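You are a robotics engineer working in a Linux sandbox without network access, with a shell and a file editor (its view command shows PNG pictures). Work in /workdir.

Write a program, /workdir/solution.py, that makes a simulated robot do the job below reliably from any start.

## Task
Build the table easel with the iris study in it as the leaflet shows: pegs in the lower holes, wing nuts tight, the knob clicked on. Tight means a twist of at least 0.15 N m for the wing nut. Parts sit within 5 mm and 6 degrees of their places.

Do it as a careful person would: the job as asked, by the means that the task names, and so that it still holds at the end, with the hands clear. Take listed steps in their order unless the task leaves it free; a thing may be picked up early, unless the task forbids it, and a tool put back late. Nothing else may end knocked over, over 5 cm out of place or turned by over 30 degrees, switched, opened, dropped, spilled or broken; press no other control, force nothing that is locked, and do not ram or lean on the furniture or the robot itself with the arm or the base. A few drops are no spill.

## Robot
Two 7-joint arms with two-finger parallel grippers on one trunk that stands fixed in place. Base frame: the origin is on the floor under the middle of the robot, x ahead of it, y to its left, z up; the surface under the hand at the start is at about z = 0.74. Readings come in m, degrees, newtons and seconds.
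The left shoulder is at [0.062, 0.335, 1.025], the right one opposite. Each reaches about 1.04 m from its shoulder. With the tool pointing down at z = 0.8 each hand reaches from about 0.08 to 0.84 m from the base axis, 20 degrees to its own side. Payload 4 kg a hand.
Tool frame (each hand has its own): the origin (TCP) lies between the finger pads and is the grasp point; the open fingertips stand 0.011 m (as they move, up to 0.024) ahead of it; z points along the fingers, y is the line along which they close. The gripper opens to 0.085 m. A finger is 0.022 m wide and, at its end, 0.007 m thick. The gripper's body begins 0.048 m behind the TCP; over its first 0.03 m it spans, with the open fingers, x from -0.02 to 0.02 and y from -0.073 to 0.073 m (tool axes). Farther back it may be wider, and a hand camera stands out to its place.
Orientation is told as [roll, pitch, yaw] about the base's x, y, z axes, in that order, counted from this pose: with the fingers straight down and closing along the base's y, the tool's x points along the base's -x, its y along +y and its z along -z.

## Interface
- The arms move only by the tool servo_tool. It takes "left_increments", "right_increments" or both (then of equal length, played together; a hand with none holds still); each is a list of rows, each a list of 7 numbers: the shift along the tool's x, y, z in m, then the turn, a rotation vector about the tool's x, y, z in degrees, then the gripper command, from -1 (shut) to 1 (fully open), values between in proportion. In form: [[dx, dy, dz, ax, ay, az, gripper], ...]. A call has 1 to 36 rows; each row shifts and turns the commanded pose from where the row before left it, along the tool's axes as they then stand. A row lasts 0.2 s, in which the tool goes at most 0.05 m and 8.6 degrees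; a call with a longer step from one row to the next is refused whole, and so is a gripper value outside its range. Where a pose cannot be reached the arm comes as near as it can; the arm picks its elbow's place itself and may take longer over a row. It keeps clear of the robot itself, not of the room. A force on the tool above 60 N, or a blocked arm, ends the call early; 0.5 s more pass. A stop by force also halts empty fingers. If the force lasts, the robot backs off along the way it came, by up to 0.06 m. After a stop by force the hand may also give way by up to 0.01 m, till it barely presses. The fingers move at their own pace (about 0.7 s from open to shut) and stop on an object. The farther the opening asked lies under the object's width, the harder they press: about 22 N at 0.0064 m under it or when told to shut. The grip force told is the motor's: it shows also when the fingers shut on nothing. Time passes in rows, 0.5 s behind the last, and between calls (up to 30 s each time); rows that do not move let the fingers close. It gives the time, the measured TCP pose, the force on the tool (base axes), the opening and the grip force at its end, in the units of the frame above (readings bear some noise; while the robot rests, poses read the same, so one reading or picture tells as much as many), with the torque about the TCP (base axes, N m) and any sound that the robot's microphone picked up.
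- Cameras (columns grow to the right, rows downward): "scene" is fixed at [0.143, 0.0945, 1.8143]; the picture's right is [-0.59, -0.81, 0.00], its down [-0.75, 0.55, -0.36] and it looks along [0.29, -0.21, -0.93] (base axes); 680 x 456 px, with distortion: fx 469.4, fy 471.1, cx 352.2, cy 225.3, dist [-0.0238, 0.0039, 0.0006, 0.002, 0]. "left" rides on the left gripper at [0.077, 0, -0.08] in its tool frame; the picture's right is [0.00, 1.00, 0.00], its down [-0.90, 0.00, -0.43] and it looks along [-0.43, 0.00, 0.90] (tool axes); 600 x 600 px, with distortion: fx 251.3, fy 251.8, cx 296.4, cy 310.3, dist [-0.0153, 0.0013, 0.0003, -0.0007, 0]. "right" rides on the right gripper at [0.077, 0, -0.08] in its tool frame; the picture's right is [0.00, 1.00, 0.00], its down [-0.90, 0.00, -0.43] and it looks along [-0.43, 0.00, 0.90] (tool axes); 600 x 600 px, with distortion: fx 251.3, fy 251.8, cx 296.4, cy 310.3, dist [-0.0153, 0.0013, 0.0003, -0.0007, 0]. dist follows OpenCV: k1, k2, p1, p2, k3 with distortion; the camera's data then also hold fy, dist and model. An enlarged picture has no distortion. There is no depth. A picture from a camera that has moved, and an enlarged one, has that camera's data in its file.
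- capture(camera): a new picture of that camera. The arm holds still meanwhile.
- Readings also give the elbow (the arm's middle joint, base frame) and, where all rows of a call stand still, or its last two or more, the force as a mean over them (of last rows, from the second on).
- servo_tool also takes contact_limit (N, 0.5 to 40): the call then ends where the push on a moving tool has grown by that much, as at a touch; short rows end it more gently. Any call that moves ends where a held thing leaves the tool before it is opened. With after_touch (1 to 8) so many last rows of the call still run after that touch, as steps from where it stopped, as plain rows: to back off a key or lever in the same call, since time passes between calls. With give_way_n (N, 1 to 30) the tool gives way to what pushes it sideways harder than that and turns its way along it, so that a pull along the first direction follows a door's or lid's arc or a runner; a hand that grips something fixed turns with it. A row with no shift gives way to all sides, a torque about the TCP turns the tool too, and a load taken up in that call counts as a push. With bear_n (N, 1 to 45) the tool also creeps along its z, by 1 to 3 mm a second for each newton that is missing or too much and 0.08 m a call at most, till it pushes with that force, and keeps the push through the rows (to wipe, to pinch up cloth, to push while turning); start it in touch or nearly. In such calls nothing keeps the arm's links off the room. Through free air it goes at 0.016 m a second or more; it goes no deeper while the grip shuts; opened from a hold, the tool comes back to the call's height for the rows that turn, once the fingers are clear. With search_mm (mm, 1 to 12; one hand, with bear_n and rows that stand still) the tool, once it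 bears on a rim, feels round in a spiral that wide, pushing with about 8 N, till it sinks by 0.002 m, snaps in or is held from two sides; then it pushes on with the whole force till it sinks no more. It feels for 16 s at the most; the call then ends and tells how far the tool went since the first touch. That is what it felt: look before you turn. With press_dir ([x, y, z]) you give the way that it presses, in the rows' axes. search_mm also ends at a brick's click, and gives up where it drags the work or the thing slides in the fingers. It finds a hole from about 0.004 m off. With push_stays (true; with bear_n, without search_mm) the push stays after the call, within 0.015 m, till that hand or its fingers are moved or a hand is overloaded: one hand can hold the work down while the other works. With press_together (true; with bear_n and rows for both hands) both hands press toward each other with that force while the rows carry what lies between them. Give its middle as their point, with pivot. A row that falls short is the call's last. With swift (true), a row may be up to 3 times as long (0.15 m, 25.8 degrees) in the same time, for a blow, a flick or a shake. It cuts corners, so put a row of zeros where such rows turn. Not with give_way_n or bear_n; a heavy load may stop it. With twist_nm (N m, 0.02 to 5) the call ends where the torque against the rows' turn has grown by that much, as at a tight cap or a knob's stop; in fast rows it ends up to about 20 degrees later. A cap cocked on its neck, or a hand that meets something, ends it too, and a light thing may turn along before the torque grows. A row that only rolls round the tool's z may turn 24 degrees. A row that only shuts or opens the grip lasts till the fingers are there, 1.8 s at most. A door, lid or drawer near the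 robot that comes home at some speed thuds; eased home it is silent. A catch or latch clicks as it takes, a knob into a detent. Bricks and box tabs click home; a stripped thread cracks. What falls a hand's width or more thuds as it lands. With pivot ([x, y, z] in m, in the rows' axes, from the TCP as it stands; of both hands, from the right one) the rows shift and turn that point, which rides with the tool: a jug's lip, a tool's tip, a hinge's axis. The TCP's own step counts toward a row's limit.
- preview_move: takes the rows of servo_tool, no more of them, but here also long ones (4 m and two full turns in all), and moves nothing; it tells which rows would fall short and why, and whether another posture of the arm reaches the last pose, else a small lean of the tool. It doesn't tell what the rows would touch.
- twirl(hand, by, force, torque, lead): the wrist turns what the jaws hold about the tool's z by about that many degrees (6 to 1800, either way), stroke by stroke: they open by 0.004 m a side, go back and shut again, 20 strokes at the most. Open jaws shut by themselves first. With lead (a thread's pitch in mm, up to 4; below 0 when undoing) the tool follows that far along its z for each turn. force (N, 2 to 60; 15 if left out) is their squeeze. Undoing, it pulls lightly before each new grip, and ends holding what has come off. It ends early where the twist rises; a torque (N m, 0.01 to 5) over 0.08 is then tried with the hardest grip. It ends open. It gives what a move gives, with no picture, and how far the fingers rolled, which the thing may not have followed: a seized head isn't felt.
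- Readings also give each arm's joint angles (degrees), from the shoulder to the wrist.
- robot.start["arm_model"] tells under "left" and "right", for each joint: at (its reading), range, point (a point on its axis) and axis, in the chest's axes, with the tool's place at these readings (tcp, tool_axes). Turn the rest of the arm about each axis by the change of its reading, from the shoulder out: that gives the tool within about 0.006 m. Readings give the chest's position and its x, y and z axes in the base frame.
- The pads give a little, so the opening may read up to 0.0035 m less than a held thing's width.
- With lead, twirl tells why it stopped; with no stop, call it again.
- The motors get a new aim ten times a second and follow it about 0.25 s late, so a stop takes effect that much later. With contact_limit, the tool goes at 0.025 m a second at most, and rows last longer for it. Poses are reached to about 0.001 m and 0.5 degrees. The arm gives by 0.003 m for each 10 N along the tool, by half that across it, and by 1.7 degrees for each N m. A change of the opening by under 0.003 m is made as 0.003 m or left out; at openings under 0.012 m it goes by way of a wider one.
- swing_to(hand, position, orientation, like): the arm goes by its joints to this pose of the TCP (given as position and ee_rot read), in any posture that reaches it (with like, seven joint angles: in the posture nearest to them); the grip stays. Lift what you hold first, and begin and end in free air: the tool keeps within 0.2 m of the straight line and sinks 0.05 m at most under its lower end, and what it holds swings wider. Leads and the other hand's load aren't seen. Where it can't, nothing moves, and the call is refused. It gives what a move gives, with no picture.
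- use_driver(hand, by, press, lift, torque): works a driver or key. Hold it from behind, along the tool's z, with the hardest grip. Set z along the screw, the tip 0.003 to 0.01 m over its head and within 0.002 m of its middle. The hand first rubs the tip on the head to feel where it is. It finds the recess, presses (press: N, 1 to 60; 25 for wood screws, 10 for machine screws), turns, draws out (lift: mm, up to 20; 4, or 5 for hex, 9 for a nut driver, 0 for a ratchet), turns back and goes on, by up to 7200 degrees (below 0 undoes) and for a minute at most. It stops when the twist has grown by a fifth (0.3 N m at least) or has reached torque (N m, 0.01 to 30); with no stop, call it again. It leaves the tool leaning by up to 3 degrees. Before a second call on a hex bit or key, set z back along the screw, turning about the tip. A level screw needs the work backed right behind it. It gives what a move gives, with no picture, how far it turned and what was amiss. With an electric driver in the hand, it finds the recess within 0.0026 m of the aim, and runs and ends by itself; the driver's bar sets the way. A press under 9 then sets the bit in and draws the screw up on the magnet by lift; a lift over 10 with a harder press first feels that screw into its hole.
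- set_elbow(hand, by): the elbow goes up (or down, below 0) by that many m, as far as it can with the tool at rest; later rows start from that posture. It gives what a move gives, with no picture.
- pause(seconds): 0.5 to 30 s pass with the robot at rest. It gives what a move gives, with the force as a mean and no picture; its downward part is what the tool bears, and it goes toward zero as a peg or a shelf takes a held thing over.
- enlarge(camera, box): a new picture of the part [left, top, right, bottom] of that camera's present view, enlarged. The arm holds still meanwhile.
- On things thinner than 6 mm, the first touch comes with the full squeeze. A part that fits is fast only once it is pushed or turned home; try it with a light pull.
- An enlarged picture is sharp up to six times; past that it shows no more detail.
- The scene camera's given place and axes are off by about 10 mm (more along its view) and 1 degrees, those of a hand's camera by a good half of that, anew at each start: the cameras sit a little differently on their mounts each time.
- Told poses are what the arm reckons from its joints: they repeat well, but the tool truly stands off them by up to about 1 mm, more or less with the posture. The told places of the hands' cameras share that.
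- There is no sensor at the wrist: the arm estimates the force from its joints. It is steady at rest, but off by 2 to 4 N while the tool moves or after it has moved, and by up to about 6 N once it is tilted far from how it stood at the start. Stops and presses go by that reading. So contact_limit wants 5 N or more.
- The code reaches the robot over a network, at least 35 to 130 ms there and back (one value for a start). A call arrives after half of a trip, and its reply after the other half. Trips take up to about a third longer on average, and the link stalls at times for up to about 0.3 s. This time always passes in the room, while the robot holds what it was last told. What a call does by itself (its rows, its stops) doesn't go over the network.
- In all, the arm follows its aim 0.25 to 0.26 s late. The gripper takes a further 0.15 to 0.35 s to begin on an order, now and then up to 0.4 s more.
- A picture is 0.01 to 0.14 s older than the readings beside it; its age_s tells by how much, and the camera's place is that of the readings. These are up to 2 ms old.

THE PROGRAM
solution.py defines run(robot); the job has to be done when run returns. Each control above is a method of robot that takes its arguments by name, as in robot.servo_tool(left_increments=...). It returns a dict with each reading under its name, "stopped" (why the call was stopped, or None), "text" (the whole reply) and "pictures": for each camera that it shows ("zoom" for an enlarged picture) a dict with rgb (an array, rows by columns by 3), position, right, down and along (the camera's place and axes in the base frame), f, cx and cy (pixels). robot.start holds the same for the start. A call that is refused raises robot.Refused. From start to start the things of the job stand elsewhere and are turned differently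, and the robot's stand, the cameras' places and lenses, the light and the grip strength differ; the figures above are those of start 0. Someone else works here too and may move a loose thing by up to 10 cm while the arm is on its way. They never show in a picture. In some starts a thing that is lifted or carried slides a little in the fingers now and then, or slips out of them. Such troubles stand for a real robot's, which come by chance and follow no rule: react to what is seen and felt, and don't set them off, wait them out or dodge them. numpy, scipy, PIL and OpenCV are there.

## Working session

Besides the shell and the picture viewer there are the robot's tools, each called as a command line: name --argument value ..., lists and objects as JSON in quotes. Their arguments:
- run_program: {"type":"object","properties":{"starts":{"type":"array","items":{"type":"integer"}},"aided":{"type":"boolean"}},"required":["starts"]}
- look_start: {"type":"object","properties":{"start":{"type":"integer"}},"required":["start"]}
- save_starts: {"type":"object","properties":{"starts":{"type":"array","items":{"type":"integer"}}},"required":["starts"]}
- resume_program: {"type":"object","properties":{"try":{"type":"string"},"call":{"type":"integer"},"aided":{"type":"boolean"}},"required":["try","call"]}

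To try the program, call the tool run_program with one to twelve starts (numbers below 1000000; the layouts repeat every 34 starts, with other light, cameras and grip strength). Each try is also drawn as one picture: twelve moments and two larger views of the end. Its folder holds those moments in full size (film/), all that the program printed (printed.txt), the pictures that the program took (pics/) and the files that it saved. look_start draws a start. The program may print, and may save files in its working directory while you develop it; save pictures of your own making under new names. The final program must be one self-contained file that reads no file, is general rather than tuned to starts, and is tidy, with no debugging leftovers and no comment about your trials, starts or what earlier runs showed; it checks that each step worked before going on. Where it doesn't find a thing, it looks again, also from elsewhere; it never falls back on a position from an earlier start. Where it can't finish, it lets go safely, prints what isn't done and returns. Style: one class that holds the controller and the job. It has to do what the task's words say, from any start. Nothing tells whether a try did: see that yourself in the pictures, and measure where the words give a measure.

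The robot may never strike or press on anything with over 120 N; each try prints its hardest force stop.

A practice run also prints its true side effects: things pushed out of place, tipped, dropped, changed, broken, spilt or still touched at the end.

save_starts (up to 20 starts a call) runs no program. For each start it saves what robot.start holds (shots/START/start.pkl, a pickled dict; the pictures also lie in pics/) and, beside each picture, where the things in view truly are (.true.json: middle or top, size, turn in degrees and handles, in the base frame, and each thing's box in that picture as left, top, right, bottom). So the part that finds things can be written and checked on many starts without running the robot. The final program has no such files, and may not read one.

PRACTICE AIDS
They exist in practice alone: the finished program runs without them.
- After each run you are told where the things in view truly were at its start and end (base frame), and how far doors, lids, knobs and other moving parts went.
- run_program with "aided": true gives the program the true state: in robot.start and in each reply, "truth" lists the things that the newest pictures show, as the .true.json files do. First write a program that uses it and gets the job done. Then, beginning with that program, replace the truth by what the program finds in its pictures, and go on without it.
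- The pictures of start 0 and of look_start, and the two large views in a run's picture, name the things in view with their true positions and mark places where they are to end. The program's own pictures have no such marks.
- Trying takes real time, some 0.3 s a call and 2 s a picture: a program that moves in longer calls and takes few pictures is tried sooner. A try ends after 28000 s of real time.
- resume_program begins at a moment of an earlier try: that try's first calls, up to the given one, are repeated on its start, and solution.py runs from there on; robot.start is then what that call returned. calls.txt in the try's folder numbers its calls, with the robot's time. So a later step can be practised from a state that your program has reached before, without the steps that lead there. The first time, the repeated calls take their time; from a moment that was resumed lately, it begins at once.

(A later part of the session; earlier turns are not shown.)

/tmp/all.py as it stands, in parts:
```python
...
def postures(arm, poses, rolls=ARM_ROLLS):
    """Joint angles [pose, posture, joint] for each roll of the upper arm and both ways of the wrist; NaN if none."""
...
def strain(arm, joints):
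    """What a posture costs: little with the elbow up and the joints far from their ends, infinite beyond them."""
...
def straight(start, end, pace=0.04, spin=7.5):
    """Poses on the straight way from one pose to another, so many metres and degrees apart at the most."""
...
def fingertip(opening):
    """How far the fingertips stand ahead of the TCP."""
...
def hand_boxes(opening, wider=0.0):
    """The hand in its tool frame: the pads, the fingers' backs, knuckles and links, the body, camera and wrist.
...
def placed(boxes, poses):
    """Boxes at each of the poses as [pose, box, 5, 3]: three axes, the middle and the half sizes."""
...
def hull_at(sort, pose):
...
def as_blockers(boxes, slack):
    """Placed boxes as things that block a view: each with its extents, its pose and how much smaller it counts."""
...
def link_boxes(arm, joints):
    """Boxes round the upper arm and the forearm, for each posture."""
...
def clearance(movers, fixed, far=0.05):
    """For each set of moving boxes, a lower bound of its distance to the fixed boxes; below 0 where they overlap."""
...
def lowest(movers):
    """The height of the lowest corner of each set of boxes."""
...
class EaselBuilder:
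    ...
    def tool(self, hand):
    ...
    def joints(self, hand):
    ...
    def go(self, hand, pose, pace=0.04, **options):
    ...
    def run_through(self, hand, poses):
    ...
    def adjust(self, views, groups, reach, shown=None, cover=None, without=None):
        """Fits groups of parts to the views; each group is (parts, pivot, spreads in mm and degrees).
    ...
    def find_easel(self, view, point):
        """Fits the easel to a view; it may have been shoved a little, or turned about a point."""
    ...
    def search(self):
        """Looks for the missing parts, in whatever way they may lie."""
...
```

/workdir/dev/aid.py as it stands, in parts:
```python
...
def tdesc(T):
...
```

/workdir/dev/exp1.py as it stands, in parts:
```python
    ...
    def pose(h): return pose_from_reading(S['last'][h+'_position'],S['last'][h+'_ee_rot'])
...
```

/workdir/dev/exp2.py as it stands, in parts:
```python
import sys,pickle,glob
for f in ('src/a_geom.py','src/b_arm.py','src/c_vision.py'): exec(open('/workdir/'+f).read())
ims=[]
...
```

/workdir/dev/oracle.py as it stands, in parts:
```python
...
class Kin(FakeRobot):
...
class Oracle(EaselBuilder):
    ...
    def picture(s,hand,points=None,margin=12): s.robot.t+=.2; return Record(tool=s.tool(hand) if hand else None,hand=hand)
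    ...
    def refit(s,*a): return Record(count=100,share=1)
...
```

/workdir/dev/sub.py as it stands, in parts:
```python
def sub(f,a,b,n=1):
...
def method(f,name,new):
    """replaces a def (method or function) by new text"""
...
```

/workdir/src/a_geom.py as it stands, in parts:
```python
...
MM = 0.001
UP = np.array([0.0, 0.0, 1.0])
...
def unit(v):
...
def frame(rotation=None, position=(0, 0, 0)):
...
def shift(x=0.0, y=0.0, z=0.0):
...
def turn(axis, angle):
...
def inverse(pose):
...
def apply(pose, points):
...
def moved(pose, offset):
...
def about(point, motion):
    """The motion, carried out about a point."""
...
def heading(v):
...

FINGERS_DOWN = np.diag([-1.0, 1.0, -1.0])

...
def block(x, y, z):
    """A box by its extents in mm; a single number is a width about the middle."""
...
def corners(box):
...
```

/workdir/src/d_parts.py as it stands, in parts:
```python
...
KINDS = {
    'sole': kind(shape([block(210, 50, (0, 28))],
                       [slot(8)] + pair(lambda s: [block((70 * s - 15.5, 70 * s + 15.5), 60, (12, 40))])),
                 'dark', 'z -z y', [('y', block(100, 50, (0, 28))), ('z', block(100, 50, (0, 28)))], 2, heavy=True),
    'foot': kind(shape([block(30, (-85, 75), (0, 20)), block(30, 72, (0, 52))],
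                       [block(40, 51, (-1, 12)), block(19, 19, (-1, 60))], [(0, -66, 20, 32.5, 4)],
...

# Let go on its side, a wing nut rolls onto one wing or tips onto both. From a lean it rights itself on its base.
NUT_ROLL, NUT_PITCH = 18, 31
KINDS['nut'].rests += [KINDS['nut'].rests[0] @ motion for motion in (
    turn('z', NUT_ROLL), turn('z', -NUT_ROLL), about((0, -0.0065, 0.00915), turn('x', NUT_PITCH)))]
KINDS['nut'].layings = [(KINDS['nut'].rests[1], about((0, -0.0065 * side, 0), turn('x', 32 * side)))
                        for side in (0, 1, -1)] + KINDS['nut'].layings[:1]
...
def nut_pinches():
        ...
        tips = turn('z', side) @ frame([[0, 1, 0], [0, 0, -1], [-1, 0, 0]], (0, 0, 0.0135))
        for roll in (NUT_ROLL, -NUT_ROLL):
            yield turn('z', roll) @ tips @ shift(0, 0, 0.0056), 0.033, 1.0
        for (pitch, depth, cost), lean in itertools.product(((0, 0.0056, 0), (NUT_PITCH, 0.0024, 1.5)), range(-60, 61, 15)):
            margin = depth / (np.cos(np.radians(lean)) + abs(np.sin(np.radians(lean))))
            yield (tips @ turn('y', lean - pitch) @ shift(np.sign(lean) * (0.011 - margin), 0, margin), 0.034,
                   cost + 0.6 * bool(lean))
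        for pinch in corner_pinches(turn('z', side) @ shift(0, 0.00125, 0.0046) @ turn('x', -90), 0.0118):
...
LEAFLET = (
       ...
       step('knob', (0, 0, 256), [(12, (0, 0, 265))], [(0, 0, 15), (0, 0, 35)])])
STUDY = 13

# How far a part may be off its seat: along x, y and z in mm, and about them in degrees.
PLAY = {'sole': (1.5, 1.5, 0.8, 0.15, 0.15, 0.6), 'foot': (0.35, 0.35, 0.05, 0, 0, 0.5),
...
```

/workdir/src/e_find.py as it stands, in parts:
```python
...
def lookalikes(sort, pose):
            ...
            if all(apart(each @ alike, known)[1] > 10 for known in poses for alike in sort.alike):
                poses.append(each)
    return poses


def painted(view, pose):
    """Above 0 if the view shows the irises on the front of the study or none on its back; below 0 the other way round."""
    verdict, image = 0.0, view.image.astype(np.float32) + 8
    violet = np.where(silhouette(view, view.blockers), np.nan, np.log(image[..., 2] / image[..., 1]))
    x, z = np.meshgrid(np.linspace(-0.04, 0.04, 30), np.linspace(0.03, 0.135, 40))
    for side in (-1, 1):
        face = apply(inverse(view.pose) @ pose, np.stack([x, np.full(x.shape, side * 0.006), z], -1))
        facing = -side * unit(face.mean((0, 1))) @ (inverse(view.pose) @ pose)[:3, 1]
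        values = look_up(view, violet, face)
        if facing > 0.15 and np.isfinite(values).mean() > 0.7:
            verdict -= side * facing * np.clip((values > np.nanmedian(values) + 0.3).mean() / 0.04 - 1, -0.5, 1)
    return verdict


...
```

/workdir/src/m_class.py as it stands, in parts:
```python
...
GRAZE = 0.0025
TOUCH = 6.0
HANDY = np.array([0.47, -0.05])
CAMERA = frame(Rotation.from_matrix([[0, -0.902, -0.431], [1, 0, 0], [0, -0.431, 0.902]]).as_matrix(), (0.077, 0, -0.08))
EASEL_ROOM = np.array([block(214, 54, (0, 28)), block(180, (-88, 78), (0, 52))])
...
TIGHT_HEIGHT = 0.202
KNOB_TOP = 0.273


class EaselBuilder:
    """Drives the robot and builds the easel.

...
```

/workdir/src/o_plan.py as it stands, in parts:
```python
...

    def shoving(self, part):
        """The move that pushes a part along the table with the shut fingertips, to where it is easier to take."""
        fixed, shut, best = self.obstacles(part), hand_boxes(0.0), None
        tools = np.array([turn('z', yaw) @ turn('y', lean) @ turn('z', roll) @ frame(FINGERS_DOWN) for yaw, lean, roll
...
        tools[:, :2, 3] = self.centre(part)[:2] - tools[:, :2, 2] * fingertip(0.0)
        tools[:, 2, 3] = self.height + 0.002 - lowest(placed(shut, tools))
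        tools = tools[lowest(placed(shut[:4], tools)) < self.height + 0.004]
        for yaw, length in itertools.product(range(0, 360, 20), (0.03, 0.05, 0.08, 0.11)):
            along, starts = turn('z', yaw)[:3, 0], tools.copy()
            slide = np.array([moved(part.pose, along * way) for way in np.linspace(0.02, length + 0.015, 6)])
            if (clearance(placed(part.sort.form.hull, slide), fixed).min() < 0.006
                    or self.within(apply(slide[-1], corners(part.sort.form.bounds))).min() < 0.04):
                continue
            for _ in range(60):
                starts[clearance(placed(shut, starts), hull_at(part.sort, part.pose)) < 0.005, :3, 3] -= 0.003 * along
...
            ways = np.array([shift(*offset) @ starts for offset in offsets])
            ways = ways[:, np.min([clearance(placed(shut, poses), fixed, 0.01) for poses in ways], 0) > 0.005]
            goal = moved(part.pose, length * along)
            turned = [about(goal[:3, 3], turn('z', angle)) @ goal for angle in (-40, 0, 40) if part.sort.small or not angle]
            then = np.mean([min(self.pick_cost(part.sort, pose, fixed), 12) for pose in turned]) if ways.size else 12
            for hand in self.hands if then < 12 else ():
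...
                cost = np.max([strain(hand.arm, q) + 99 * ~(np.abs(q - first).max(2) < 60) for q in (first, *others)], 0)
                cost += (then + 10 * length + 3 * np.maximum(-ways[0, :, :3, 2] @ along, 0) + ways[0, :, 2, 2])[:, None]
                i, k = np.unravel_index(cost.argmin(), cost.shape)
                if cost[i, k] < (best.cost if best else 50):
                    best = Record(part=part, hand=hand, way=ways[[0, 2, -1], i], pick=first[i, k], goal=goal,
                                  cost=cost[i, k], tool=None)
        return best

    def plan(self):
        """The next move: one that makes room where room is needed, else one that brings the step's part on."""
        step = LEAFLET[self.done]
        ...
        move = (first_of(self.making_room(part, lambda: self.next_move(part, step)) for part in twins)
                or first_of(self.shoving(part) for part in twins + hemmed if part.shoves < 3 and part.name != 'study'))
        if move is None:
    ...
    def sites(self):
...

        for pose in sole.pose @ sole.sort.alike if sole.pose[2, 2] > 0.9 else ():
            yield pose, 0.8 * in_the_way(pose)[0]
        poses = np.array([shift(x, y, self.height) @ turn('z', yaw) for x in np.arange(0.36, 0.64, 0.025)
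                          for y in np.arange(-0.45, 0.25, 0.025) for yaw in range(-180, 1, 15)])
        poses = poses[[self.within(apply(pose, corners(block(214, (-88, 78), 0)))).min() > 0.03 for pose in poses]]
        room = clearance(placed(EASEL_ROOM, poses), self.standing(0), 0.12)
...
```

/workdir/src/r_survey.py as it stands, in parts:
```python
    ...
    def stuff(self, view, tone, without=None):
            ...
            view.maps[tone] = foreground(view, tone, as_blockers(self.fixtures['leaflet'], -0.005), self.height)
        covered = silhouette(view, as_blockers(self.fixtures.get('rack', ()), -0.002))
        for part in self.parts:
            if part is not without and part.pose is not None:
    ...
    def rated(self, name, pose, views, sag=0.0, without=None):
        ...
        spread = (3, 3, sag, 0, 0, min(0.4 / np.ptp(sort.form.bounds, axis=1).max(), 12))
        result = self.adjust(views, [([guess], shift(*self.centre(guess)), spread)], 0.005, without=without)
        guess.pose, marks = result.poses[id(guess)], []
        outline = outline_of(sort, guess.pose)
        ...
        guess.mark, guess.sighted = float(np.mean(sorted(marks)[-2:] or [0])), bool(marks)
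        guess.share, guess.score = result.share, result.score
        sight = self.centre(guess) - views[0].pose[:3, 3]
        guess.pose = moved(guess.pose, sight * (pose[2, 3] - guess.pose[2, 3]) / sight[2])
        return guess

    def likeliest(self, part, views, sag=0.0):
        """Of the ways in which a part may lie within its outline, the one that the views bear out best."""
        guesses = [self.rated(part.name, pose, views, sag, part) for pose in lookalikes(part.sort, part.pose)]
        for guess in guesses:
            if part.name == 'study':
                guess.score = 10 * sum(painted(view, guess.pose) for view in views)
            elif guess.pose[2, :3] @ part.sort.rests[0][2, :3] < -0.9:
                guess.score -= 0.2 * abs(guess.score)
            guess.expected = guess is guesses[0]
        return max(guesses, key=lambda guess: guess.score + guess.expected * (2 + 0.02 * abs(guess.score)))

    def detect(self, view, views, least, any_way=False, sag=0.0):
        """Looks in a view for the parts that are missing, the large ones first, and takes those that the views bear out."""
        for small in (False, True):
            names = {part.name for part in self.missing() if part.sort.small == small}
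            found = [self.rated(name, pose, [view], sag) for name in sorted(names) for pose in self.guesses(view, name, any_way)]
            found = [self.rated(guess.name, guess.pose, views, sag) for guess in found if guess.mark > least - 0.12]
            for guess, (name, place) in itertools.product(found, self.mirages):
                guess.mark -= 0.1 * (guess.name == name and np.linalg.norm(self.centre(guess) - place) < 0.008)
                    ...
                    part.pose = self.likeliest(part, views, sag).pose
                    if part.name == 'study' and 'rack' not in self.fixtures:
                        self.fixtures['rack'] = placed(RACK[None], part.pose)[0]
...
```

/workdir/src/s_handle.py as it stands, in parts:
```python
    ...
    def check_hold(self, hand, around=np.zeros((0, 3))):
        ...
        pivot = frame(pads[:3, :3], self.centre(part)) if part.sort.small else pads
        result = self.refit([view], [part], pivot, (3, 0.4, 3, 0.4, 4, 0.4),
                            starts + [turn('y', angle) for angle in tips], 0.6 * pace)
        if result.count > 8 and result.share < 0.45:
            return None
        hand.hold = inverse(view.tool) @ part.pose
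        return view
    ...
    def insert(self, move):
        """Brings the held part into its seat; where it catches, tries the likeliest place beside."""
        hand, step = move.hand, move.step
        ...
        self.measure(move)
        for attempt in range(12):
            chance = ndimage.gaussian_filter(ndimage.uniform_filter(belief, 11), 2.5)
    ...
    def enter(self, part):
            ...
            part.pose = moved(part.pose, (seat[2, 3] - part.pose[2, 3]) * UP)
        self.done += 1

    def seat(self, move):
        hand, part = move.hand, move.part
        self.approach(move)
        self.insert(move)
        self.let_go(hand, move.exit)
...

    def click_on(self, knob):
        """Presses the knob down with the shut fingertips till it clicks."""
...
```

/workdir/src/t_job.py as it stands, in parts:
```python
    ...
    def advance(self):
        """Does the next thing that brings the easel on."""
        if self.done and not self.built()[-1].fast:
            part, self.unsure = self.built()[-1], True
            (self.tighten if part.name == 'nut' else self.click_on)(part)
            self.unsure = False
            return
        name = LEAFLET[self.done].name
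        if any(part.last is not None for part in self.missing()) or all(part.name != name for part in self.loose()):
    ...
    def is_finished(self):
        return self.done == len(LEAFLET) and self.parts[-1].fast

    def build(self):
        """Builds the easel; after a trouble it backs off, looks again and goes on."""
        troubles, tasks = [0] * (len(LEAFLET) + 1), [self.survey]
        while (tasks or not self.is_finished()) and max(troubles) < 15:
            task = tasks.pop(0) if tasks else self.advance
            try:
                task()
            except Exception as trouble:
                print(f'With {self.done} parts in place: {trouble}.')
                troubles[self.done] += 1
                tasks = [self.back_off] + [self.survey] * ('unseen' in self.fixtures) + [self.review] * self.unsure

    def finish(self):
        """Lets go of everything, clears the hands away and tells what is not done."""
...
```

```bash
cd /workdir/runs && cat > /workdir/dev/stats.py <<'E'
import re,sys,glob,collections
S=collections.defaultdict(list)
for f in sorted(g for a in sys.argv[1:] for g in glob.glob(f'/workdir/runs/{a}*/printed.txt')):
    cur=None
    for l in open(f):
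        m=re.search(r'PLAN \d+ (\w+) \w+ (seat|stage)',l)
        if m: cur=[m[1],0,None] if m[2]=='seat' else None
        elif cur and 'meas drive' in l:
            v=[float(x) for x in re.search(r'off \[(.*?)\]',l)[1].split()]
            if cur[0]=='peg': cur[1]+= v[1]<-19
            else: cur[1]+= v[2]>6
        elif cur and 'seated' in l: S[cur[0]].append(str(cur[1])); cur=None
        elif cur and 'does not go' in l: S[cur[0]].append('X'); cur=None
for k,v in S.items(): print(k,''.join(x if len(x)==1 else f'({x})' for x in v))
E
ls -d 03[6-9]* 04* | tr '\n' ' '; python3 /workdir/dev/stats.py 038 039 040 041 042
```

```text
036_start0 037_start0 038_start0 039_start0 039_start1 039_start13 039_start16 039_start17 039_start3 039_start33 039_start6 040_start0 040_start1 041_start11 041_start3 041_start6 041_start8 042_start11 042_start3 042_start4 042_start8 foot 0000120046051001XXXXXXXXXX3100
upright 000000004000500010000
peg 00000X000000210000X001XXXXXXXXX
trough 00000000
ledge 00000000
rail 00000000
nut 0000100000X0000
mast X10
study 10
clamp 00
knob XXX40
```

```bash
cd /workdir && sed -n 1,82p src/e_find.py; cat src/q_calib.py | sed -n 1,48p
```

```text
# ---------------------------------------------------------------- finding things in a picture

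TONES = {'light': 0.15, 'dark': -0.3, 'brass': 0.0, 'paper': 0.8}
BOARD = shape([block(420, (0, 3), (0, 297))])
BOARD_LEAN = turn('x', -30)


def silhouette(view, things):
    """The pixels that the things, each (boxes, pose, slack), cover."""
    mask = np.zeros(view.size[::-1], np.uint8)
    for boxes, pose, slack in things:
        for box in boxes:
            seen = apply(inverse(view.pose) @ pose, corners(np.linspace(box[:, 0] + slack, box[:, 1] - slack, 4, axis=1)))
            uv = np.clip(pixels(view, seen[seen[:, 2] > 0.01]), -1e4, 1e4)
            if len(uv) > 2:
                cv2.fillConvexPoly(mask, cv2.convexHull(uv.round().astype(np.int32)), 1)
    return mask > 0


def tone_map(view, tone, covered=()):
    """How much each pixel looks like this stuff rather than the grey table: its warmth and a share of its brightness."""
    image = cv2.GaussianBlur(view.image.astype(np.float32), (0, 0), 0.7) + 8
    tones = np.log(image[..., 0] / image[..., 2]) + TONES[tone] * np.log(image.mean(2))
    return np.where(silhouette(view, [*view.blockers, *covered]), np.nan, tones)


def foreground(view, tone, covered, height):
    """From 0 where a pixel shows the bare table to 1 where it shows such stuff; NaN where it is covered."""
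    tones = tone_map(view, tone, covered)
    width = int(0.1 * view.f / np.linalg.norm(on_plane(view, view.centre, height) - view.pose[:3, 3])) + 9
    smooth = cv2.medianBlur(np.nan_to_num(tones, nan=9), 5)
    bare = np.minimum(ndimage.grey_opening(smooth, width), np.percentile(smooth, 15) + 0.3)
    return np.clip((tones - bare - 0.12) / 0.28, 0, 1)


def look_up(view, image, seen):
    """The image's values at points that are given in the camera's frame; NaN outside of it."""
    uv = pixels(view, seen).astype(np.float32).reshape(-1, 2)
    rows = np.resize(uv, (len(uv) // 1000 + 1, 1000, 2))
    values = cv2.remap(np.asarray(image, np.float32), rows, None, cv2.INTER_NEAREST, borderValue=np.nan)
    return values.ravel()[:len(uv)].reshape(seen.shape[:-1])


def probes(points, sides):
    """Sets of two points on a thing and two beside it, in an order that goes round its sides; each side weighs alike."""
    sides = np.array(sides)
    counts = np.bincount(sides)[sides]
    rank = np.array([(sides[:i] == side).sum() for i, side in enumerate(sides)])
    order = np.argsort(rank, kind='stable')
    return Record(points=np.array(points)[order], weights=1 / counts[order] / len(set(sides)))


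def outline_of(sort, pose):
    """The probes round a part that lies in this pose."""
    upward = np.abs(pose[2, :3]).argmax()
    across = np.delete(np.arange(3), upward)
    boxes = sort.form.hull[:, [*across, upward]]
    boxes = boxes[np.ptp(boxes[:, :2], axis=2).min(1) > 0.0061]
    points, sides = [], []
    for (side, (axis, end)), box in itertools.product(enumerate(itertools.product((0, 1), (0, 1))), boxes):
        count = int(np.ptp(box[1 - axis]) / 0.022) + 2
        for share in 0.5 + ((0.25 + 0.618 * np.arange(count)) % 1 - 0.5) * (1 - 1 / count):
            rim, out = np.zeros(2), np.eye(2)[axis] * (2 * end - 1)
            rim[axis], rim[1 - axis] = box[axis, end], box[1 - axis, 0] + share * np.ptp(box[1 - axis])
            inner, outer = rim - (0.002 if sort.small else 0.003) * out, rim + 0.0035 * out
            under, beside = (boxes[((p > boxes[:, :2, 0] - 0.001) & (p < boxes[:, :2, 1] + 0.001)).all(1)]
                             for p in (inner, outer))
            if not len(beside):
                low, top = under[:, 2, 0].min(), under[:, 2, 1].max()
                points.append([(*inner, top - 0.003), (*inner, low + 0.003), (*outer, top), (*outer, low)])
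                sides.append(side)
    return probes(apply(pose, np.array(points)[..., np.argsort([*across, upward])]), sides)


def flipped(sort, pose):
    """The pose of a lying part, turned end for end within its outline."""
    points = apply(inverse(pose), outline_of(sort, pose).points).reshape(-1, 3)
    return about(apply(pose, (points.min(0) + points.max(0)) / 2), turn('z', 180)) @ pose



    def viewpoint(self, hands, point, distance, unlike=(), slants=(0, 20, 40)):
        """A hand, and a free pose and posture for it, that shows a point well from that far; None if there is none.

        The tool is turned by 80 degrees at least from the poses in unlike.
        """
        best = Record(cost=np.inf)
        for hand in hands:
            sight = hand.camera[:3, :3] @ unit((0, -0.3, 1))
            tools, costs = [], []
            for slant, yaw in itertools.product(slants, range(0, 360, 30)):
                for side in range(0, 360, 45) if slant else (0,):
                    tool = turn((np.cos(np.radians(side)), np.sin(np.radians(side)), 0), slant) @ turn('z', yaw)
                    tool = tool @ frame(FINGERS_DOWN)
                    tool[:3, 3] = point - tool[:3, :3] @ (hand.camera[:3, 3] + sight * distance)
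                    if all(apart(tool, pose)[1] >= 80 for pose in unlike):
                        tools.append(tool)
                        costs.append(slant / 25)
            if not tools:
                continue
            tools = np.array(tools)
            joints = postures(hand.arm, tools)
            cost = strain(hand.arm, joints) + np.abs(np.nan_to_num(joints) - self.joints(hand)).max(2) / 120
            boxes = placed(hand_boxes(WIDE_OPEN), tools)
            free = (clearance(boxes, self.obstacles(hand.load)) > 0.03) & (lowest(boxes) > self.height + 0.03)
            cost += np.where(free, costs, np.inf)[:, None]
            i, k = np.unravel_index(cost.argmin(), cost.shape)
            if cost[i, k] < best.cost:
                best = Record(cost=cost[i, k], hand=hand, pose=tools[i], joints=joints[i, k])
        return best if np.isfinite(best.cost) else None

    def look_around(self, hands, point, distance, slants=((0, 20, 40),)):
        """Views of a point from above, one for each set of slants, each from another side."""
        views, poses = [], []
        for choice in slants:
            spot = self.viewpoint(hands, point, distance, poses, choice)
            if spot is None:
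                continue
            poses.append(spot.pose)
            try:
                self.bring(spot.hand, spot.pose, spot.joints)
            except Trouble as trouble:
                print(f'A look is left out: {trouble}.')
                continue
            if spot.hand.opening < 0.06:
                self.set_jaws(spot.hand, WIDE_OPEN)
            camera = spot.pose @ spot.hand.camera
            views.append(self.picture(spot.hand, apply(camera, [(-0.7, -1.0, 1), (0.7, 0.4, 1)]), 0))
```

```bash
cd /workdir && cat > /tmp/e.py <<'E'
exec(open('/workdir/dev/sub.py').read())
# nut: roll is measured but left out of the planning
sub('src/d_parts.py','''# Let go on its side, a wing nut rolls onto one wing or tips onto both. From a lean it rights itself on its base.
NUT_ROLL, NUT_PITCH = 18, 31
KINDS['nut'].rests += [KINDS['nut'].rests[0] @ motion for motion in (
    turn('z', NUT_ROLL), turn('z', -NUT_ROLL), about((0, -0.0065, 0.00915), turn('x', NUT_PITCH)))]
''','''# Let go on its side, a wing nut may tip onto its wings. From a lean it rights itself on its base.
NUT_PITCH = 31
KINDS['nut'].rests.append(KINDS['nut'].rests[0] @ about((0, -0.0065, 0.00915), turn('x', NUT_PITCH)))
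''')
sub('src/d_parts.py','''        for roll in (NUT_ROLL, -NUT_ROLL):
            yield turn('z', roll) @ tips @ shift(0, 0, 0.0056), 0.033, 1.0
''','')
sub('src/d_parts.py',"cost + 0.6 * bool(lean))","cost + abs(lean) / 25)")
sub('src/a_geom.py','''FINGERS_DOWN =''','''def unrolled(pose, like):
    """The pose, turned about its own z to be nearest to the other."""
    return pose @ turn('z', heading((inverse(pose) @ like)[:3, 0]))


FINGERS_DOWN =''')
sub('src/r_survey.py','''        result = self.adjust(views, [([guess], shift(*self.centre(guess)), spread)], 0.005, without=without)
''','''        rolls = name == 'nut' and abs(pose[2, 2]) < 0.2
        groups = [([guess], shift(*self.centre(guess)), spread)] + [([guess], pose, (0, 0, 0, 0, 0, 15))] * rolls
        result = self.adjust(views, groups, 0.005, without=without)
''')
sub('src/r_survey.py','''        guess.share, guess.score = result.share, result.score
''','''        guess.share, guess.score = result.share, result.score
        guess.pose = unrolled(guess.pose, pose) if rolls else guess.pose
''')
method('src/r_survey.py','likeliest','''
    def likeliest(self, part, views, sag=0.0):
        """Of the ways in which a part may lie within its outline, the one that the views bear out best."""
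        first = self.rated(part.name, part.pose, views, sag, part)
        for offset in np.array([(1, 0, 0), (0, 1, 0), (-1, 0, 0), (0, -1, 0)]) * 0.004 if first.share < 0.8 else ():
            other = self.rated(part.name, moved(part.pose, offset), views, sag, part)
            first = other if other.score > first.score + 2 + 0.1 * abs(first.score) else first
        guesses = [first] + [self.rated(part.name, pose, views, sag, part) for pose in lookalikes(part.sort, first.pose)[1:]]
        for guess in guesses:
            if part.name == 'study':
                guess.score = 10 * sum(painted(view, guess.pose) for view in views)
            elif part.name == 'upright':
                guess.score += 20 * sum(bored(view, guess.pose) for view in views)
            elif guess.pose[2, :3] @ part.sort.rests[0][2, :3] < -0.9:
                guess.score -= 0.2 * abs(guess.score)
            guess.expected = guess is first
        return max(guesses, key=lambda guess: guess.score + guess.expected * (3 + 0.1 * abs(guess.score)))
''')
sub('src/e_find.py','''                poses.append(each)
    return poses
''','''                poses.append(each)
    return poses + [each @ turn('z', 90) for each in poses if sort is KINDS['upright']]


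def bored(view, pose):
    """Counts the holes that a view shows on an upright where this pose has them, less the places that belie it."""
    verdict, light = 0.0, np.where(silhouette(view, view.blockers), np.nan, cv2.blur(view.image[..., 0], (3, 3)))
    for angle in range(0, 360, 90):
        face = inverse(view.pose) @ pose @ turn('z', angle) @ shift(0, 0.009)
        line = look_up(view, light, apply(face, np.outer(np.arange(178) * MM, UP)))
        for middle in (58, 86) if -unit(face[:3, 3] + 0.07 * face[:3, 2]) @ face[:3, 1] > 0.45 else ():
            around = line[middle - 13:middle + 14]
            if np.isfinite(around).all():
                dark = around[8:-8].min() < 0.6 * min(np.median(around[:5]), np.median(around[-5:]))
                verdict += (1 if dark else -0.5) * (-1 if angle % 180 else 1)
    return verdict
''')
sub('src/s_handle.py','''        result = self.refit([view], [part], pivot, (3, 0.4, 3, 0.4, 4, 0.4),
                            starts + [turn('y', angle) for angle in tips], 0.6 * pace)
        if result.count > 8 and result.share < 0.45:
            return None
''','''        roll = 8 if part.name == 'nut' else 0.4
        result = self.refit([view], [part], pivot, (3, 0.4, 3, roll, 4, roll if hand.width > 0.02 else 0.4),
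                            starts + [turn('y', angle) for angle in tips], 0.6 * pace)
        if result.count > 8 and result.share < 0.45:
            return None
        part.pose = unrolled(part.pose, view.tool @ hand.hold) if part.name == 'nut' else part.pose
''')
sub('src/s_handle.py',"roll = 8 if part.name == 'nut' else 0.4","roll = 8 if part.name == 'nut' and hand.width > 0.02 else 0.4")
sub('src/s_handle.py',"(3, 0.4, 3, roll, 4, roll if hand.width > 0.02 else 0.4)","(3, 0.4, 3, roll, 4, roll)")
# rack follows the study
sub('src/r_survey.py',"if part.name == 'study' and 'rack' not in self.fixtures:","if part.name == 'study' and part.pose[2, 2] > 0.9:")
sub('src/r_survey.py','''        covered = silhouette(view, as_blockers(self.fixtures.get('rack', ()), -0.002))
''','''        covered = silhouette(view, as_blockers(self.fixtures.get('rack', ()), -0.002))
''')
sub('src/o_plan.py','''        for pose in sole.pose @ sole.sort.alike if sole.pose[2, 2] > 0.9 else ():
            yield pose, 0.8 * in_the_way(pose)[0]
''','''        for pose in sole.pose @ sole.sort.alike if sole.pose[2, 2] > 0.9 else ():
            room = clearance(placed(EASEL_ROOM, pose), self.standing(0))[0]
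            if room > 0.012:
                yield pose, 0.8 * in_the_way(pose)[0] + 2 * (room < 0.025)
''')
method('src/o_plan.py','shoving','''
    def shoving(self, part):
        """The move that pushes a part along the table with the shut fingertips, toward where it is easier to take."""
        fixed, shut, best = self.obstacles(part), hand_boxes(0.0), None
        tools = np.array([turn('z', yaw) @ turn('y', lean) @ turn('z', roll) @ frame(FINGERS_DOWN) for yaw, lean, roll
                          in itertools.product(range(0, 360, 15), (0, 15, 30, 40, 55), range(0, 360, 90))])
        tools[:, :2, 3] = self.centre(part)[:2] - tools[:, :2, 2] * fingertip(0.0)
        tools[:, 2, 3] = self.height + 0.002 - lowest(placed(shut, tools))
        tools = tools[lowest(placed(shut[:4], tools)) < self.height + 0.004]
        for yaw in range(0, 360, 20):
            along, starts, ahead = turn('z', yaw)[:3, 0], tools.copy(), {}
            for length in (0.03, 0.06, 0.09, 0.12):
                slide = np.array([moved(part.pose, along * (length + more)) for more in (-0.01, 0, 0.012)])
                if (clearance(placed(part.sort.form.hull, slide), fixed).min() < 0.006
                        or self.within(apply(slide[-1], corners(part.sort.form.bounds))).min() < 0.04):
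                    break
                ahead[length] = self.pick_cost(part.sort, slide[1], fixed)
            for _ in range(60 if ahead else 0):
                starts[clearance(placed(shut, starts), hull_at(part.sort, part.pose)) < 0.005, :3, 3] -= 0.003 * along
            for length in ahead:
                then = min(cost + 60 * (far - length) + 10 * far for far, cost in ahead.items() if far >= length)
                offsets = [LIFT * UP, 0.03 * UP, *np.outer(np.linspace(0, length, 6), along)]
                ways = np.array([shift(*offset) @ starts for offset in offsets])
                ways = ways[:, np.min([clearance(placed(shut, poses), fixed, 0.01) for poses in ways], 0) > 0.005]
                for hand in self.hands if ways.size else ():
                    first, *others = (postures(hand.arm, ways[k]) for k in (0, 2, -1))
                    cost = np.max([strain(hand.arm, q) + 99 * ~(np.abs(q - first).max(2) < 60) for q in (first, *others)], 0)
                    cost += (then + 3 * np.maximum(-ways[0, :, :3, 2] @ along, 0) + ways[0, :, 2, 2])[:, None]
                    i, k = np.unravel_index(cost.argmin(), cost.shape)
                    if cost[i, k] < (best.cost if best else 50):
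                        best = Record(part=part, hand=hand, way=ways[[0, 2, -1], i], pick=first[i, k], tool=None,
                                      goal=moved(part.pose, length * along), cost=cost[i, k])
        return best
''')
sub('src/o_plan.py',"part.shoves < 3","part.shoves < 5")
sub('src/s_handle.py',"for attempt in range(12):","for attempt in range(5 if step.name == 'peg' else 9):")
method('src/t_job.py','build','''
    def build(self):
        """Builds the easel; after a trouble it backs off, looks again and goes on, as long as its patience lasts."""
        spent, tasks = [0] * (len(LEAFLET) + 1), [self.survey]
        while (tasks or not self.is_finished()) and max(spent) < PATIENCE:
            task = tasks.pop(0) if tasks else self.advance
            spent[self.done] += 1
            try:
                task()
            except Exception as trouble:
                print(f'With {self.done} parts in place: {trouble}.')
                tasks = [self.back_off] + [self.survey] * ('unseen' in self.fixtures) + [self.review] * self.unsure
''')
sub('src/m_class.py',"TOUCH = 6.0\n","TOUCH = 6.0\nPATIENCE = 45\n")
# pegs are pushed home
sub('src/s_handle.py','''    def click_on(self, knob):''','''    def peg_pusher(self, peg):
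        """The best hand, opening, posture and way (in the easel's frame) for one fingertip to reach a peg's end."""
        end = apply(LEAFLET[self.number(peg)].seat, (0, -0.0035, 0.02))
        turns = np.array([turn('z', 90 + yaw) @ turn('y', 90 + pitch) @ turn('z', roll) for yaw, pitch, roll
                          in itertools.product(range(-60, 61, 15), range(5, 46, 10), range(0, 360, 30))])
        near = np.concatenate([placed(part.sort.form.body, self.site @ step.seat @ shift(0, 0, -0.002 * (step.name == 'ledge')))[0]
                               for part, step in zip(self.built(), LEAFLET) if part is not peg])
        around = np.concatenate([*self.fixtures.values()] + [hull_at(part.sort, part.pose) for part in self.loose()])
        best = Record(cost=np.inf)
        for opening in (0.0, 0.036, 0.06, WIDE_OPEN):
            boxes, tools = hand_boxes(opening), turns.copy()
            pad = corners(boxes[0]) @ tools[:, :3, :3].swapaxes(1, 2)
            foremost = pad[..., 1:2] > pad[..., 1:2].max(1, keepdims=True) - 0.0005
            tools[:, :3, 3] = end - (pad * foremost).sum(1) / foremost.sum(1)
            ways = np.array([shift(*offset) @ tools for offset in np.array(PEG_PUSH) * MM])
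            moving = [placed(boxes, self.site @ poses) for poses in ways]
            gap = np.min([[clearance(each, near, 0.005), clearance(each, around) - 0.005, lowest(each) - self.height - 0.005]
                          for each in moving], (0, 1))
            ways, gap = ways[:, gap > 0.001], gap[gap > 0.001]
            for hand in self.hands if len(gap) else ():
                first, last = (postures(hand.arm, self.site @ ways[k]) for k in (0, -1))
                cost = np.max([strain(hand.arm, q) + 99 * ~(np.abs(q - first).max(2) < 45) for q in (first, last)], 0)
                cost += np.abs(np.nan_to_num(first) - self.joints(hand)).max(2) / 200 + (0.006 / gap)[:, None]
                for i, k in zip(*np.unravel_index(np.argsort(cost, None)[:40], cost.shape)):
                    links = link_boxes(hand.arm, np.nan_to_num([first[i, k], last[i, k]]))[:, 1:]
                    if (cost[i, k] < min(best.cost, 50) and clearance(links, around).min() > 0.02
                            and lowest(links).min() > self.height + 0.02):
                        best = Record(cost=cost[i, k], hand=hand, opening=opening, way=ways[:, i], joints=first[i, k])
        return best if np.isfinite(best.cost) else None

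    def push_home(self, peg):
        """Pushes a peg back that has crept out under the ledge; once it is home, the easel gives way."""
        stand = self.peg_pusher(peg)
        if stand is None:
            raise Trouble('the peg is out of reach')
        hand, seat = stand.hand, LEAFLET[self.number(peg)].seat
        hand.opening = stand.opening
        self.bring(hand, self.site @ stand.way[0], stand.joints)
        around = apply(self.site @ shift(*seat[:3, 3]), corners(block(120, 100, 120)))
        self.find_easel(self.picture(hand, around), self.site[:3, 3])
        way = self.site @ stand.way
        hand.escape = [way[1], way[0]]
        self.run_through(hand, straight(hand.aim, way[0], 0.01) + straight(way[0], way[1], 0.01))
        self.go(hand, way[2], 0.003, contact_limit=2 * TOUCH)
        pushed = self.tool(hand)
        self.run_through(hand, straight(hand.aim, way[1], 0.005) + straight(way[1], way[0], 0.02))
        hand.escape = []
        self.find_easel(self.picture(hand, around), self.site @ (-0.6 * seat[0, 3], 0, 0, 1))
        short = (stand.way[2] - inverse(self.site) @ pushed)[1, 3] - PEG_PUSH[2][1] * MM
        if short > 0.002:
            raise Trouble('the peg is not home')
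        peg.fast = True

    def click_on(self, knob):''')
sub('src/s_handle.py',"self.site @ (-0.6 * seat[0, 3], 0, 0, 1))","apply(self.site, (-0.6 * seat[0, 3], 0, 0)))")
sub('src/m_class.py',"KNOB_TOP = 0.273\n","""KNOB_TOP = 0.273

# The way of a fingertip that pushes a peg home, in mm from the peg's end; it rises, to lift the peg's head.
PEG_PUSH = ((0, -55, 10), (0, -13, -2.5), (0, 2, 1))
""")
sub('src/t_job.py','''        if self.done and not self.built()[-1].fast:
            part, self.unsure = self.built()[-1], True
            (self.tighten if part.name == 'nut' else self.click_on)(part)
            self.unsure = False
            return
''','''        part = next((part for part in self.built()[::-1] if not part.fast), None)
        if part:
            self.unsure = True
            {'nut': self.tighten, 'knob': self.click_on, 'peg': self.push_home}[part.name](part)
            self.unsure = False
            return
''')
sub('src/t_job.py',"and self.parts[-1].fast","and all(part.fast for part in self.parts)")
sub('src/s_handle.py','''        self.done += 1

    def seat''','''        self.done += 1
        if self.done in PEG_CHECKS:
            for peg in self.parts[5:7]:
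                peg.fast = False

    def seat''')
sub('src/d_parts.py',"STUDY = 13\n","STUDY = 13\nPEG_CHECKS = (12, 16)\n")
E
python3 /tmp/e.py; cat > /tmp/t.py <<'E'
exec(open('/workdir/dev/oracle.py').read().split("if __name__")[0])
class O(Oracle):
    def peg_pusher(s,p):
        t=time.time(); r=super().peg_pusher(p)
        print('   push',None if r is None else (r.hand.name,r.opening,round(r.cost,2),tdesc(r.way[2]),np.round(r.joints).tolist()),round(time.time()-t,1)); return r
for n in map(int,sys.argv[1].split(',')):
    s=O(Kin(n)); s.n=n; s.t0=time.time(); s.log=[]; s.verbose=False
    s.build(); s.finish(); print(f'== {n} site {s.site[:2,3].round(2)} {heading(s.site[:3,0]):.0f} short={s.robot.short}',' '.join(x for x in s.log if 'nut' in x))
E
export OMP_NUM_THREADS=1; (python3 /tmp/t.py 4,3,8 > /tmp/o1.txt 2>&1 & python3 /tmp/t.py 11,7 > /tmp/o2.txt 2>&1; wait); cut -c1-180 /tmp/o1.txt /tmp/o2.txt | uniq | head -50
```

```text
   push ('right', 0.036, np.float64(2.22), '(0.064,-0.047,0.091) tilt 75 dir 105 camup -0.0', [-45.0, 65.0, -20.0, 99.0, -73.0, 61.0, -112.0]) 0.5
   push ('right', 0.036, np.float64(1.97), '(-0.076,-0.047,0.091) tilt 75 dir 105 camup -0.0', [-27.0, 60.0, 0.0, 126.0, -95.0, 75.0, -84.0]) 0.5
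   push ('right', 0.036, np.float64(2.72), '(0.076,-0.047,0.091) tilt 75 dir 75 camup -0.0', [-42.0, 63.0, -20.0, 125.0, -125.0, 63.0, -73.0]) 0.6
   push ('right', 0.036, np.float64(1.93), '(-0.076,-0.047,0.091) tilt 75 dir 105 camup -0.0', [-27.0, 60.0, 0.0, 126.0, -95.0, 75.0, -84.0]) 0.6
The easel is built.
== 4 site [ 0.63 -0.2 ] -45 short=0 nut>:l2.3 nut:r0.7* nut>:r7.0 nut>:l4.2 nut:r1.1*
   push ('right', 0.036, np.float64(3.64), '(0.074,-0.047,0.091) tilt 75 dir 135 camup -0.0', [-39.0, 72.0, -40.0, 126.0, 87.0, -37.0, 103.0]) 0.5
   push ('right', 0.085, np.float64(3.79), '(-0.079,-0.034,0.111) tilt 75 dir 135 camup -0.0', [4.0, 62.0, -20.0, 137.0, 51.0, -70.0, 116.0]) 0.6
   push ('right', 0.036, np.float64(3.44), '(0.074,-0.047,0.091) tilt 75 dir 135 camup -0.0', [-9.0, 61.0, 0.0, 127.0, -98.0, 76.0, -82.0]) 0.6
   push ('right', 0.085, np.float64(3.42), '(-0.079,-0.034,0.111) tilt 75 dir 135 camup -0.0', [19.0, 59.0, 0.0, 138.0, -127.0, 85.0, -76.0]) 0.5
The easel is built.
== 3 site [0.51 0.03] -60 short=0 nut>:r2.2 nut:r0.8* nut>:r9.7 nut>:r4.5 nut:r0.8*
   push ('left', 0.085, np.float64(3.04), '(0.079,-0.034,0.111) tilt 75 dir 45 camup -0.0', [-15.0, 57.0, 0.0, 125.0, -91.0, 75.0, 92.0]) 0.5
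   push ('left', 0.036, np.float64(1.88), '(-0.069,-0.048,0.091) tilt 75 dir 60 camup -0.0', [-31.0, 60.0, 0.0, 119.0, -89.0, 75.0, 89.0]) 0.5
   push ('left', 0.06, np.float64(3.66), '(0.074,-0.041,0.101) tilt 75 dir 60 camup -0.0', [-30.0, 65.0, -20.0, 138.0, -112.0, 63.0, 117.0]) 0.6
   push ('left', 0.036, np.float64(2.71), '(-0.074,-0.047,0.091) tilt 75 dir 45 camup -0.0', [-30.0, 62.0, 0.0, 103.0, -72.0, 79.0, 75.0]) 0.6
The easel is built.
== 8 site [0.58 0.15] -120 short=0 nut>:r1.6 nut:l0.7* nut>:l1.7 nut:l0.9*
   push ('left', 0.085, np.float64(3.43), '(0.079,-0.034,0.111) tilt 75 dir 45 camup -0.0', [12.0, 57.0, 0.0, 131.0, -118.0, 79.0, 97.0]) 0.5
   push ('left', 0.036, np.float64(2.25), '(-0.069,-0.048,0.091) tilt 75 dir 60 camup -0.0', [-8.0, 61.0, 0.0, 132.0, -115.0, 80.0, 102.0]) 0.6
   push ('left', 0.06, np.float64(4.27), '(0.074,-0.041,0.101) tilt 75 dir 60 camup -0.0', [-10.0, 75.0, -40.0, 141.0, -149.0, 70.0, 140.0]) 0.6
   push ('left', 0.036, np.float64(2.75), '(-0.074,-0.047,0.091) tilt 75 dir 45 camup -0.0', [-12.0, 60.0, 0.0, 118.0, -93.0, 75.0, 88.0]) 0.6
The easel is built.
== 11 site [ 0.56 -0.  ] -120 short=0 nut>:l4.5 nut:l1.0* nut~:l3.2 nut>:r10.8 nut>:r4.2 nut:r0.7*
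   push ('right', 0.036, np.float64(2.13), '(0.064,-0.047,0.091) tilt 75 dir 105 camup -0.0', [-6.0, 71.0, 0.0, 70.0, -64.0, 91.0, -126.0]) 0.5
   push ('right', 0.036, np.float64(1.86), '(-0.076,-0.047,0.091) tilt 75 dir 105 camup -0.0', [-8.0, 62.0, 0.0, 103.0, -64.0, 81.0, -104.0]) 0.5
   push ('right', 0.036, np.float64(2.1), '(0.070,-0.044,0.091) tilt 75 dir 90 camup -0.0', [-8.0, 65.0, 0.0, 88.0, -76.0, 80.0, -117.0]) 0.6
   push ('right', 0.036, np.float64(1.79), '(-0.076,-0.047,0.091) tilt 75 dir 105 camup -0.0', [-8.0, 62.0, 0.0, 103.0, -64.0, 81.0, -104.0]) 0.6
The easel is built.
== 7 site [ 0.51 -0.  ] 0 short=0 nut>:r2.9 nut:l0.7* nut>:l3.9 nut:r1.1*
```

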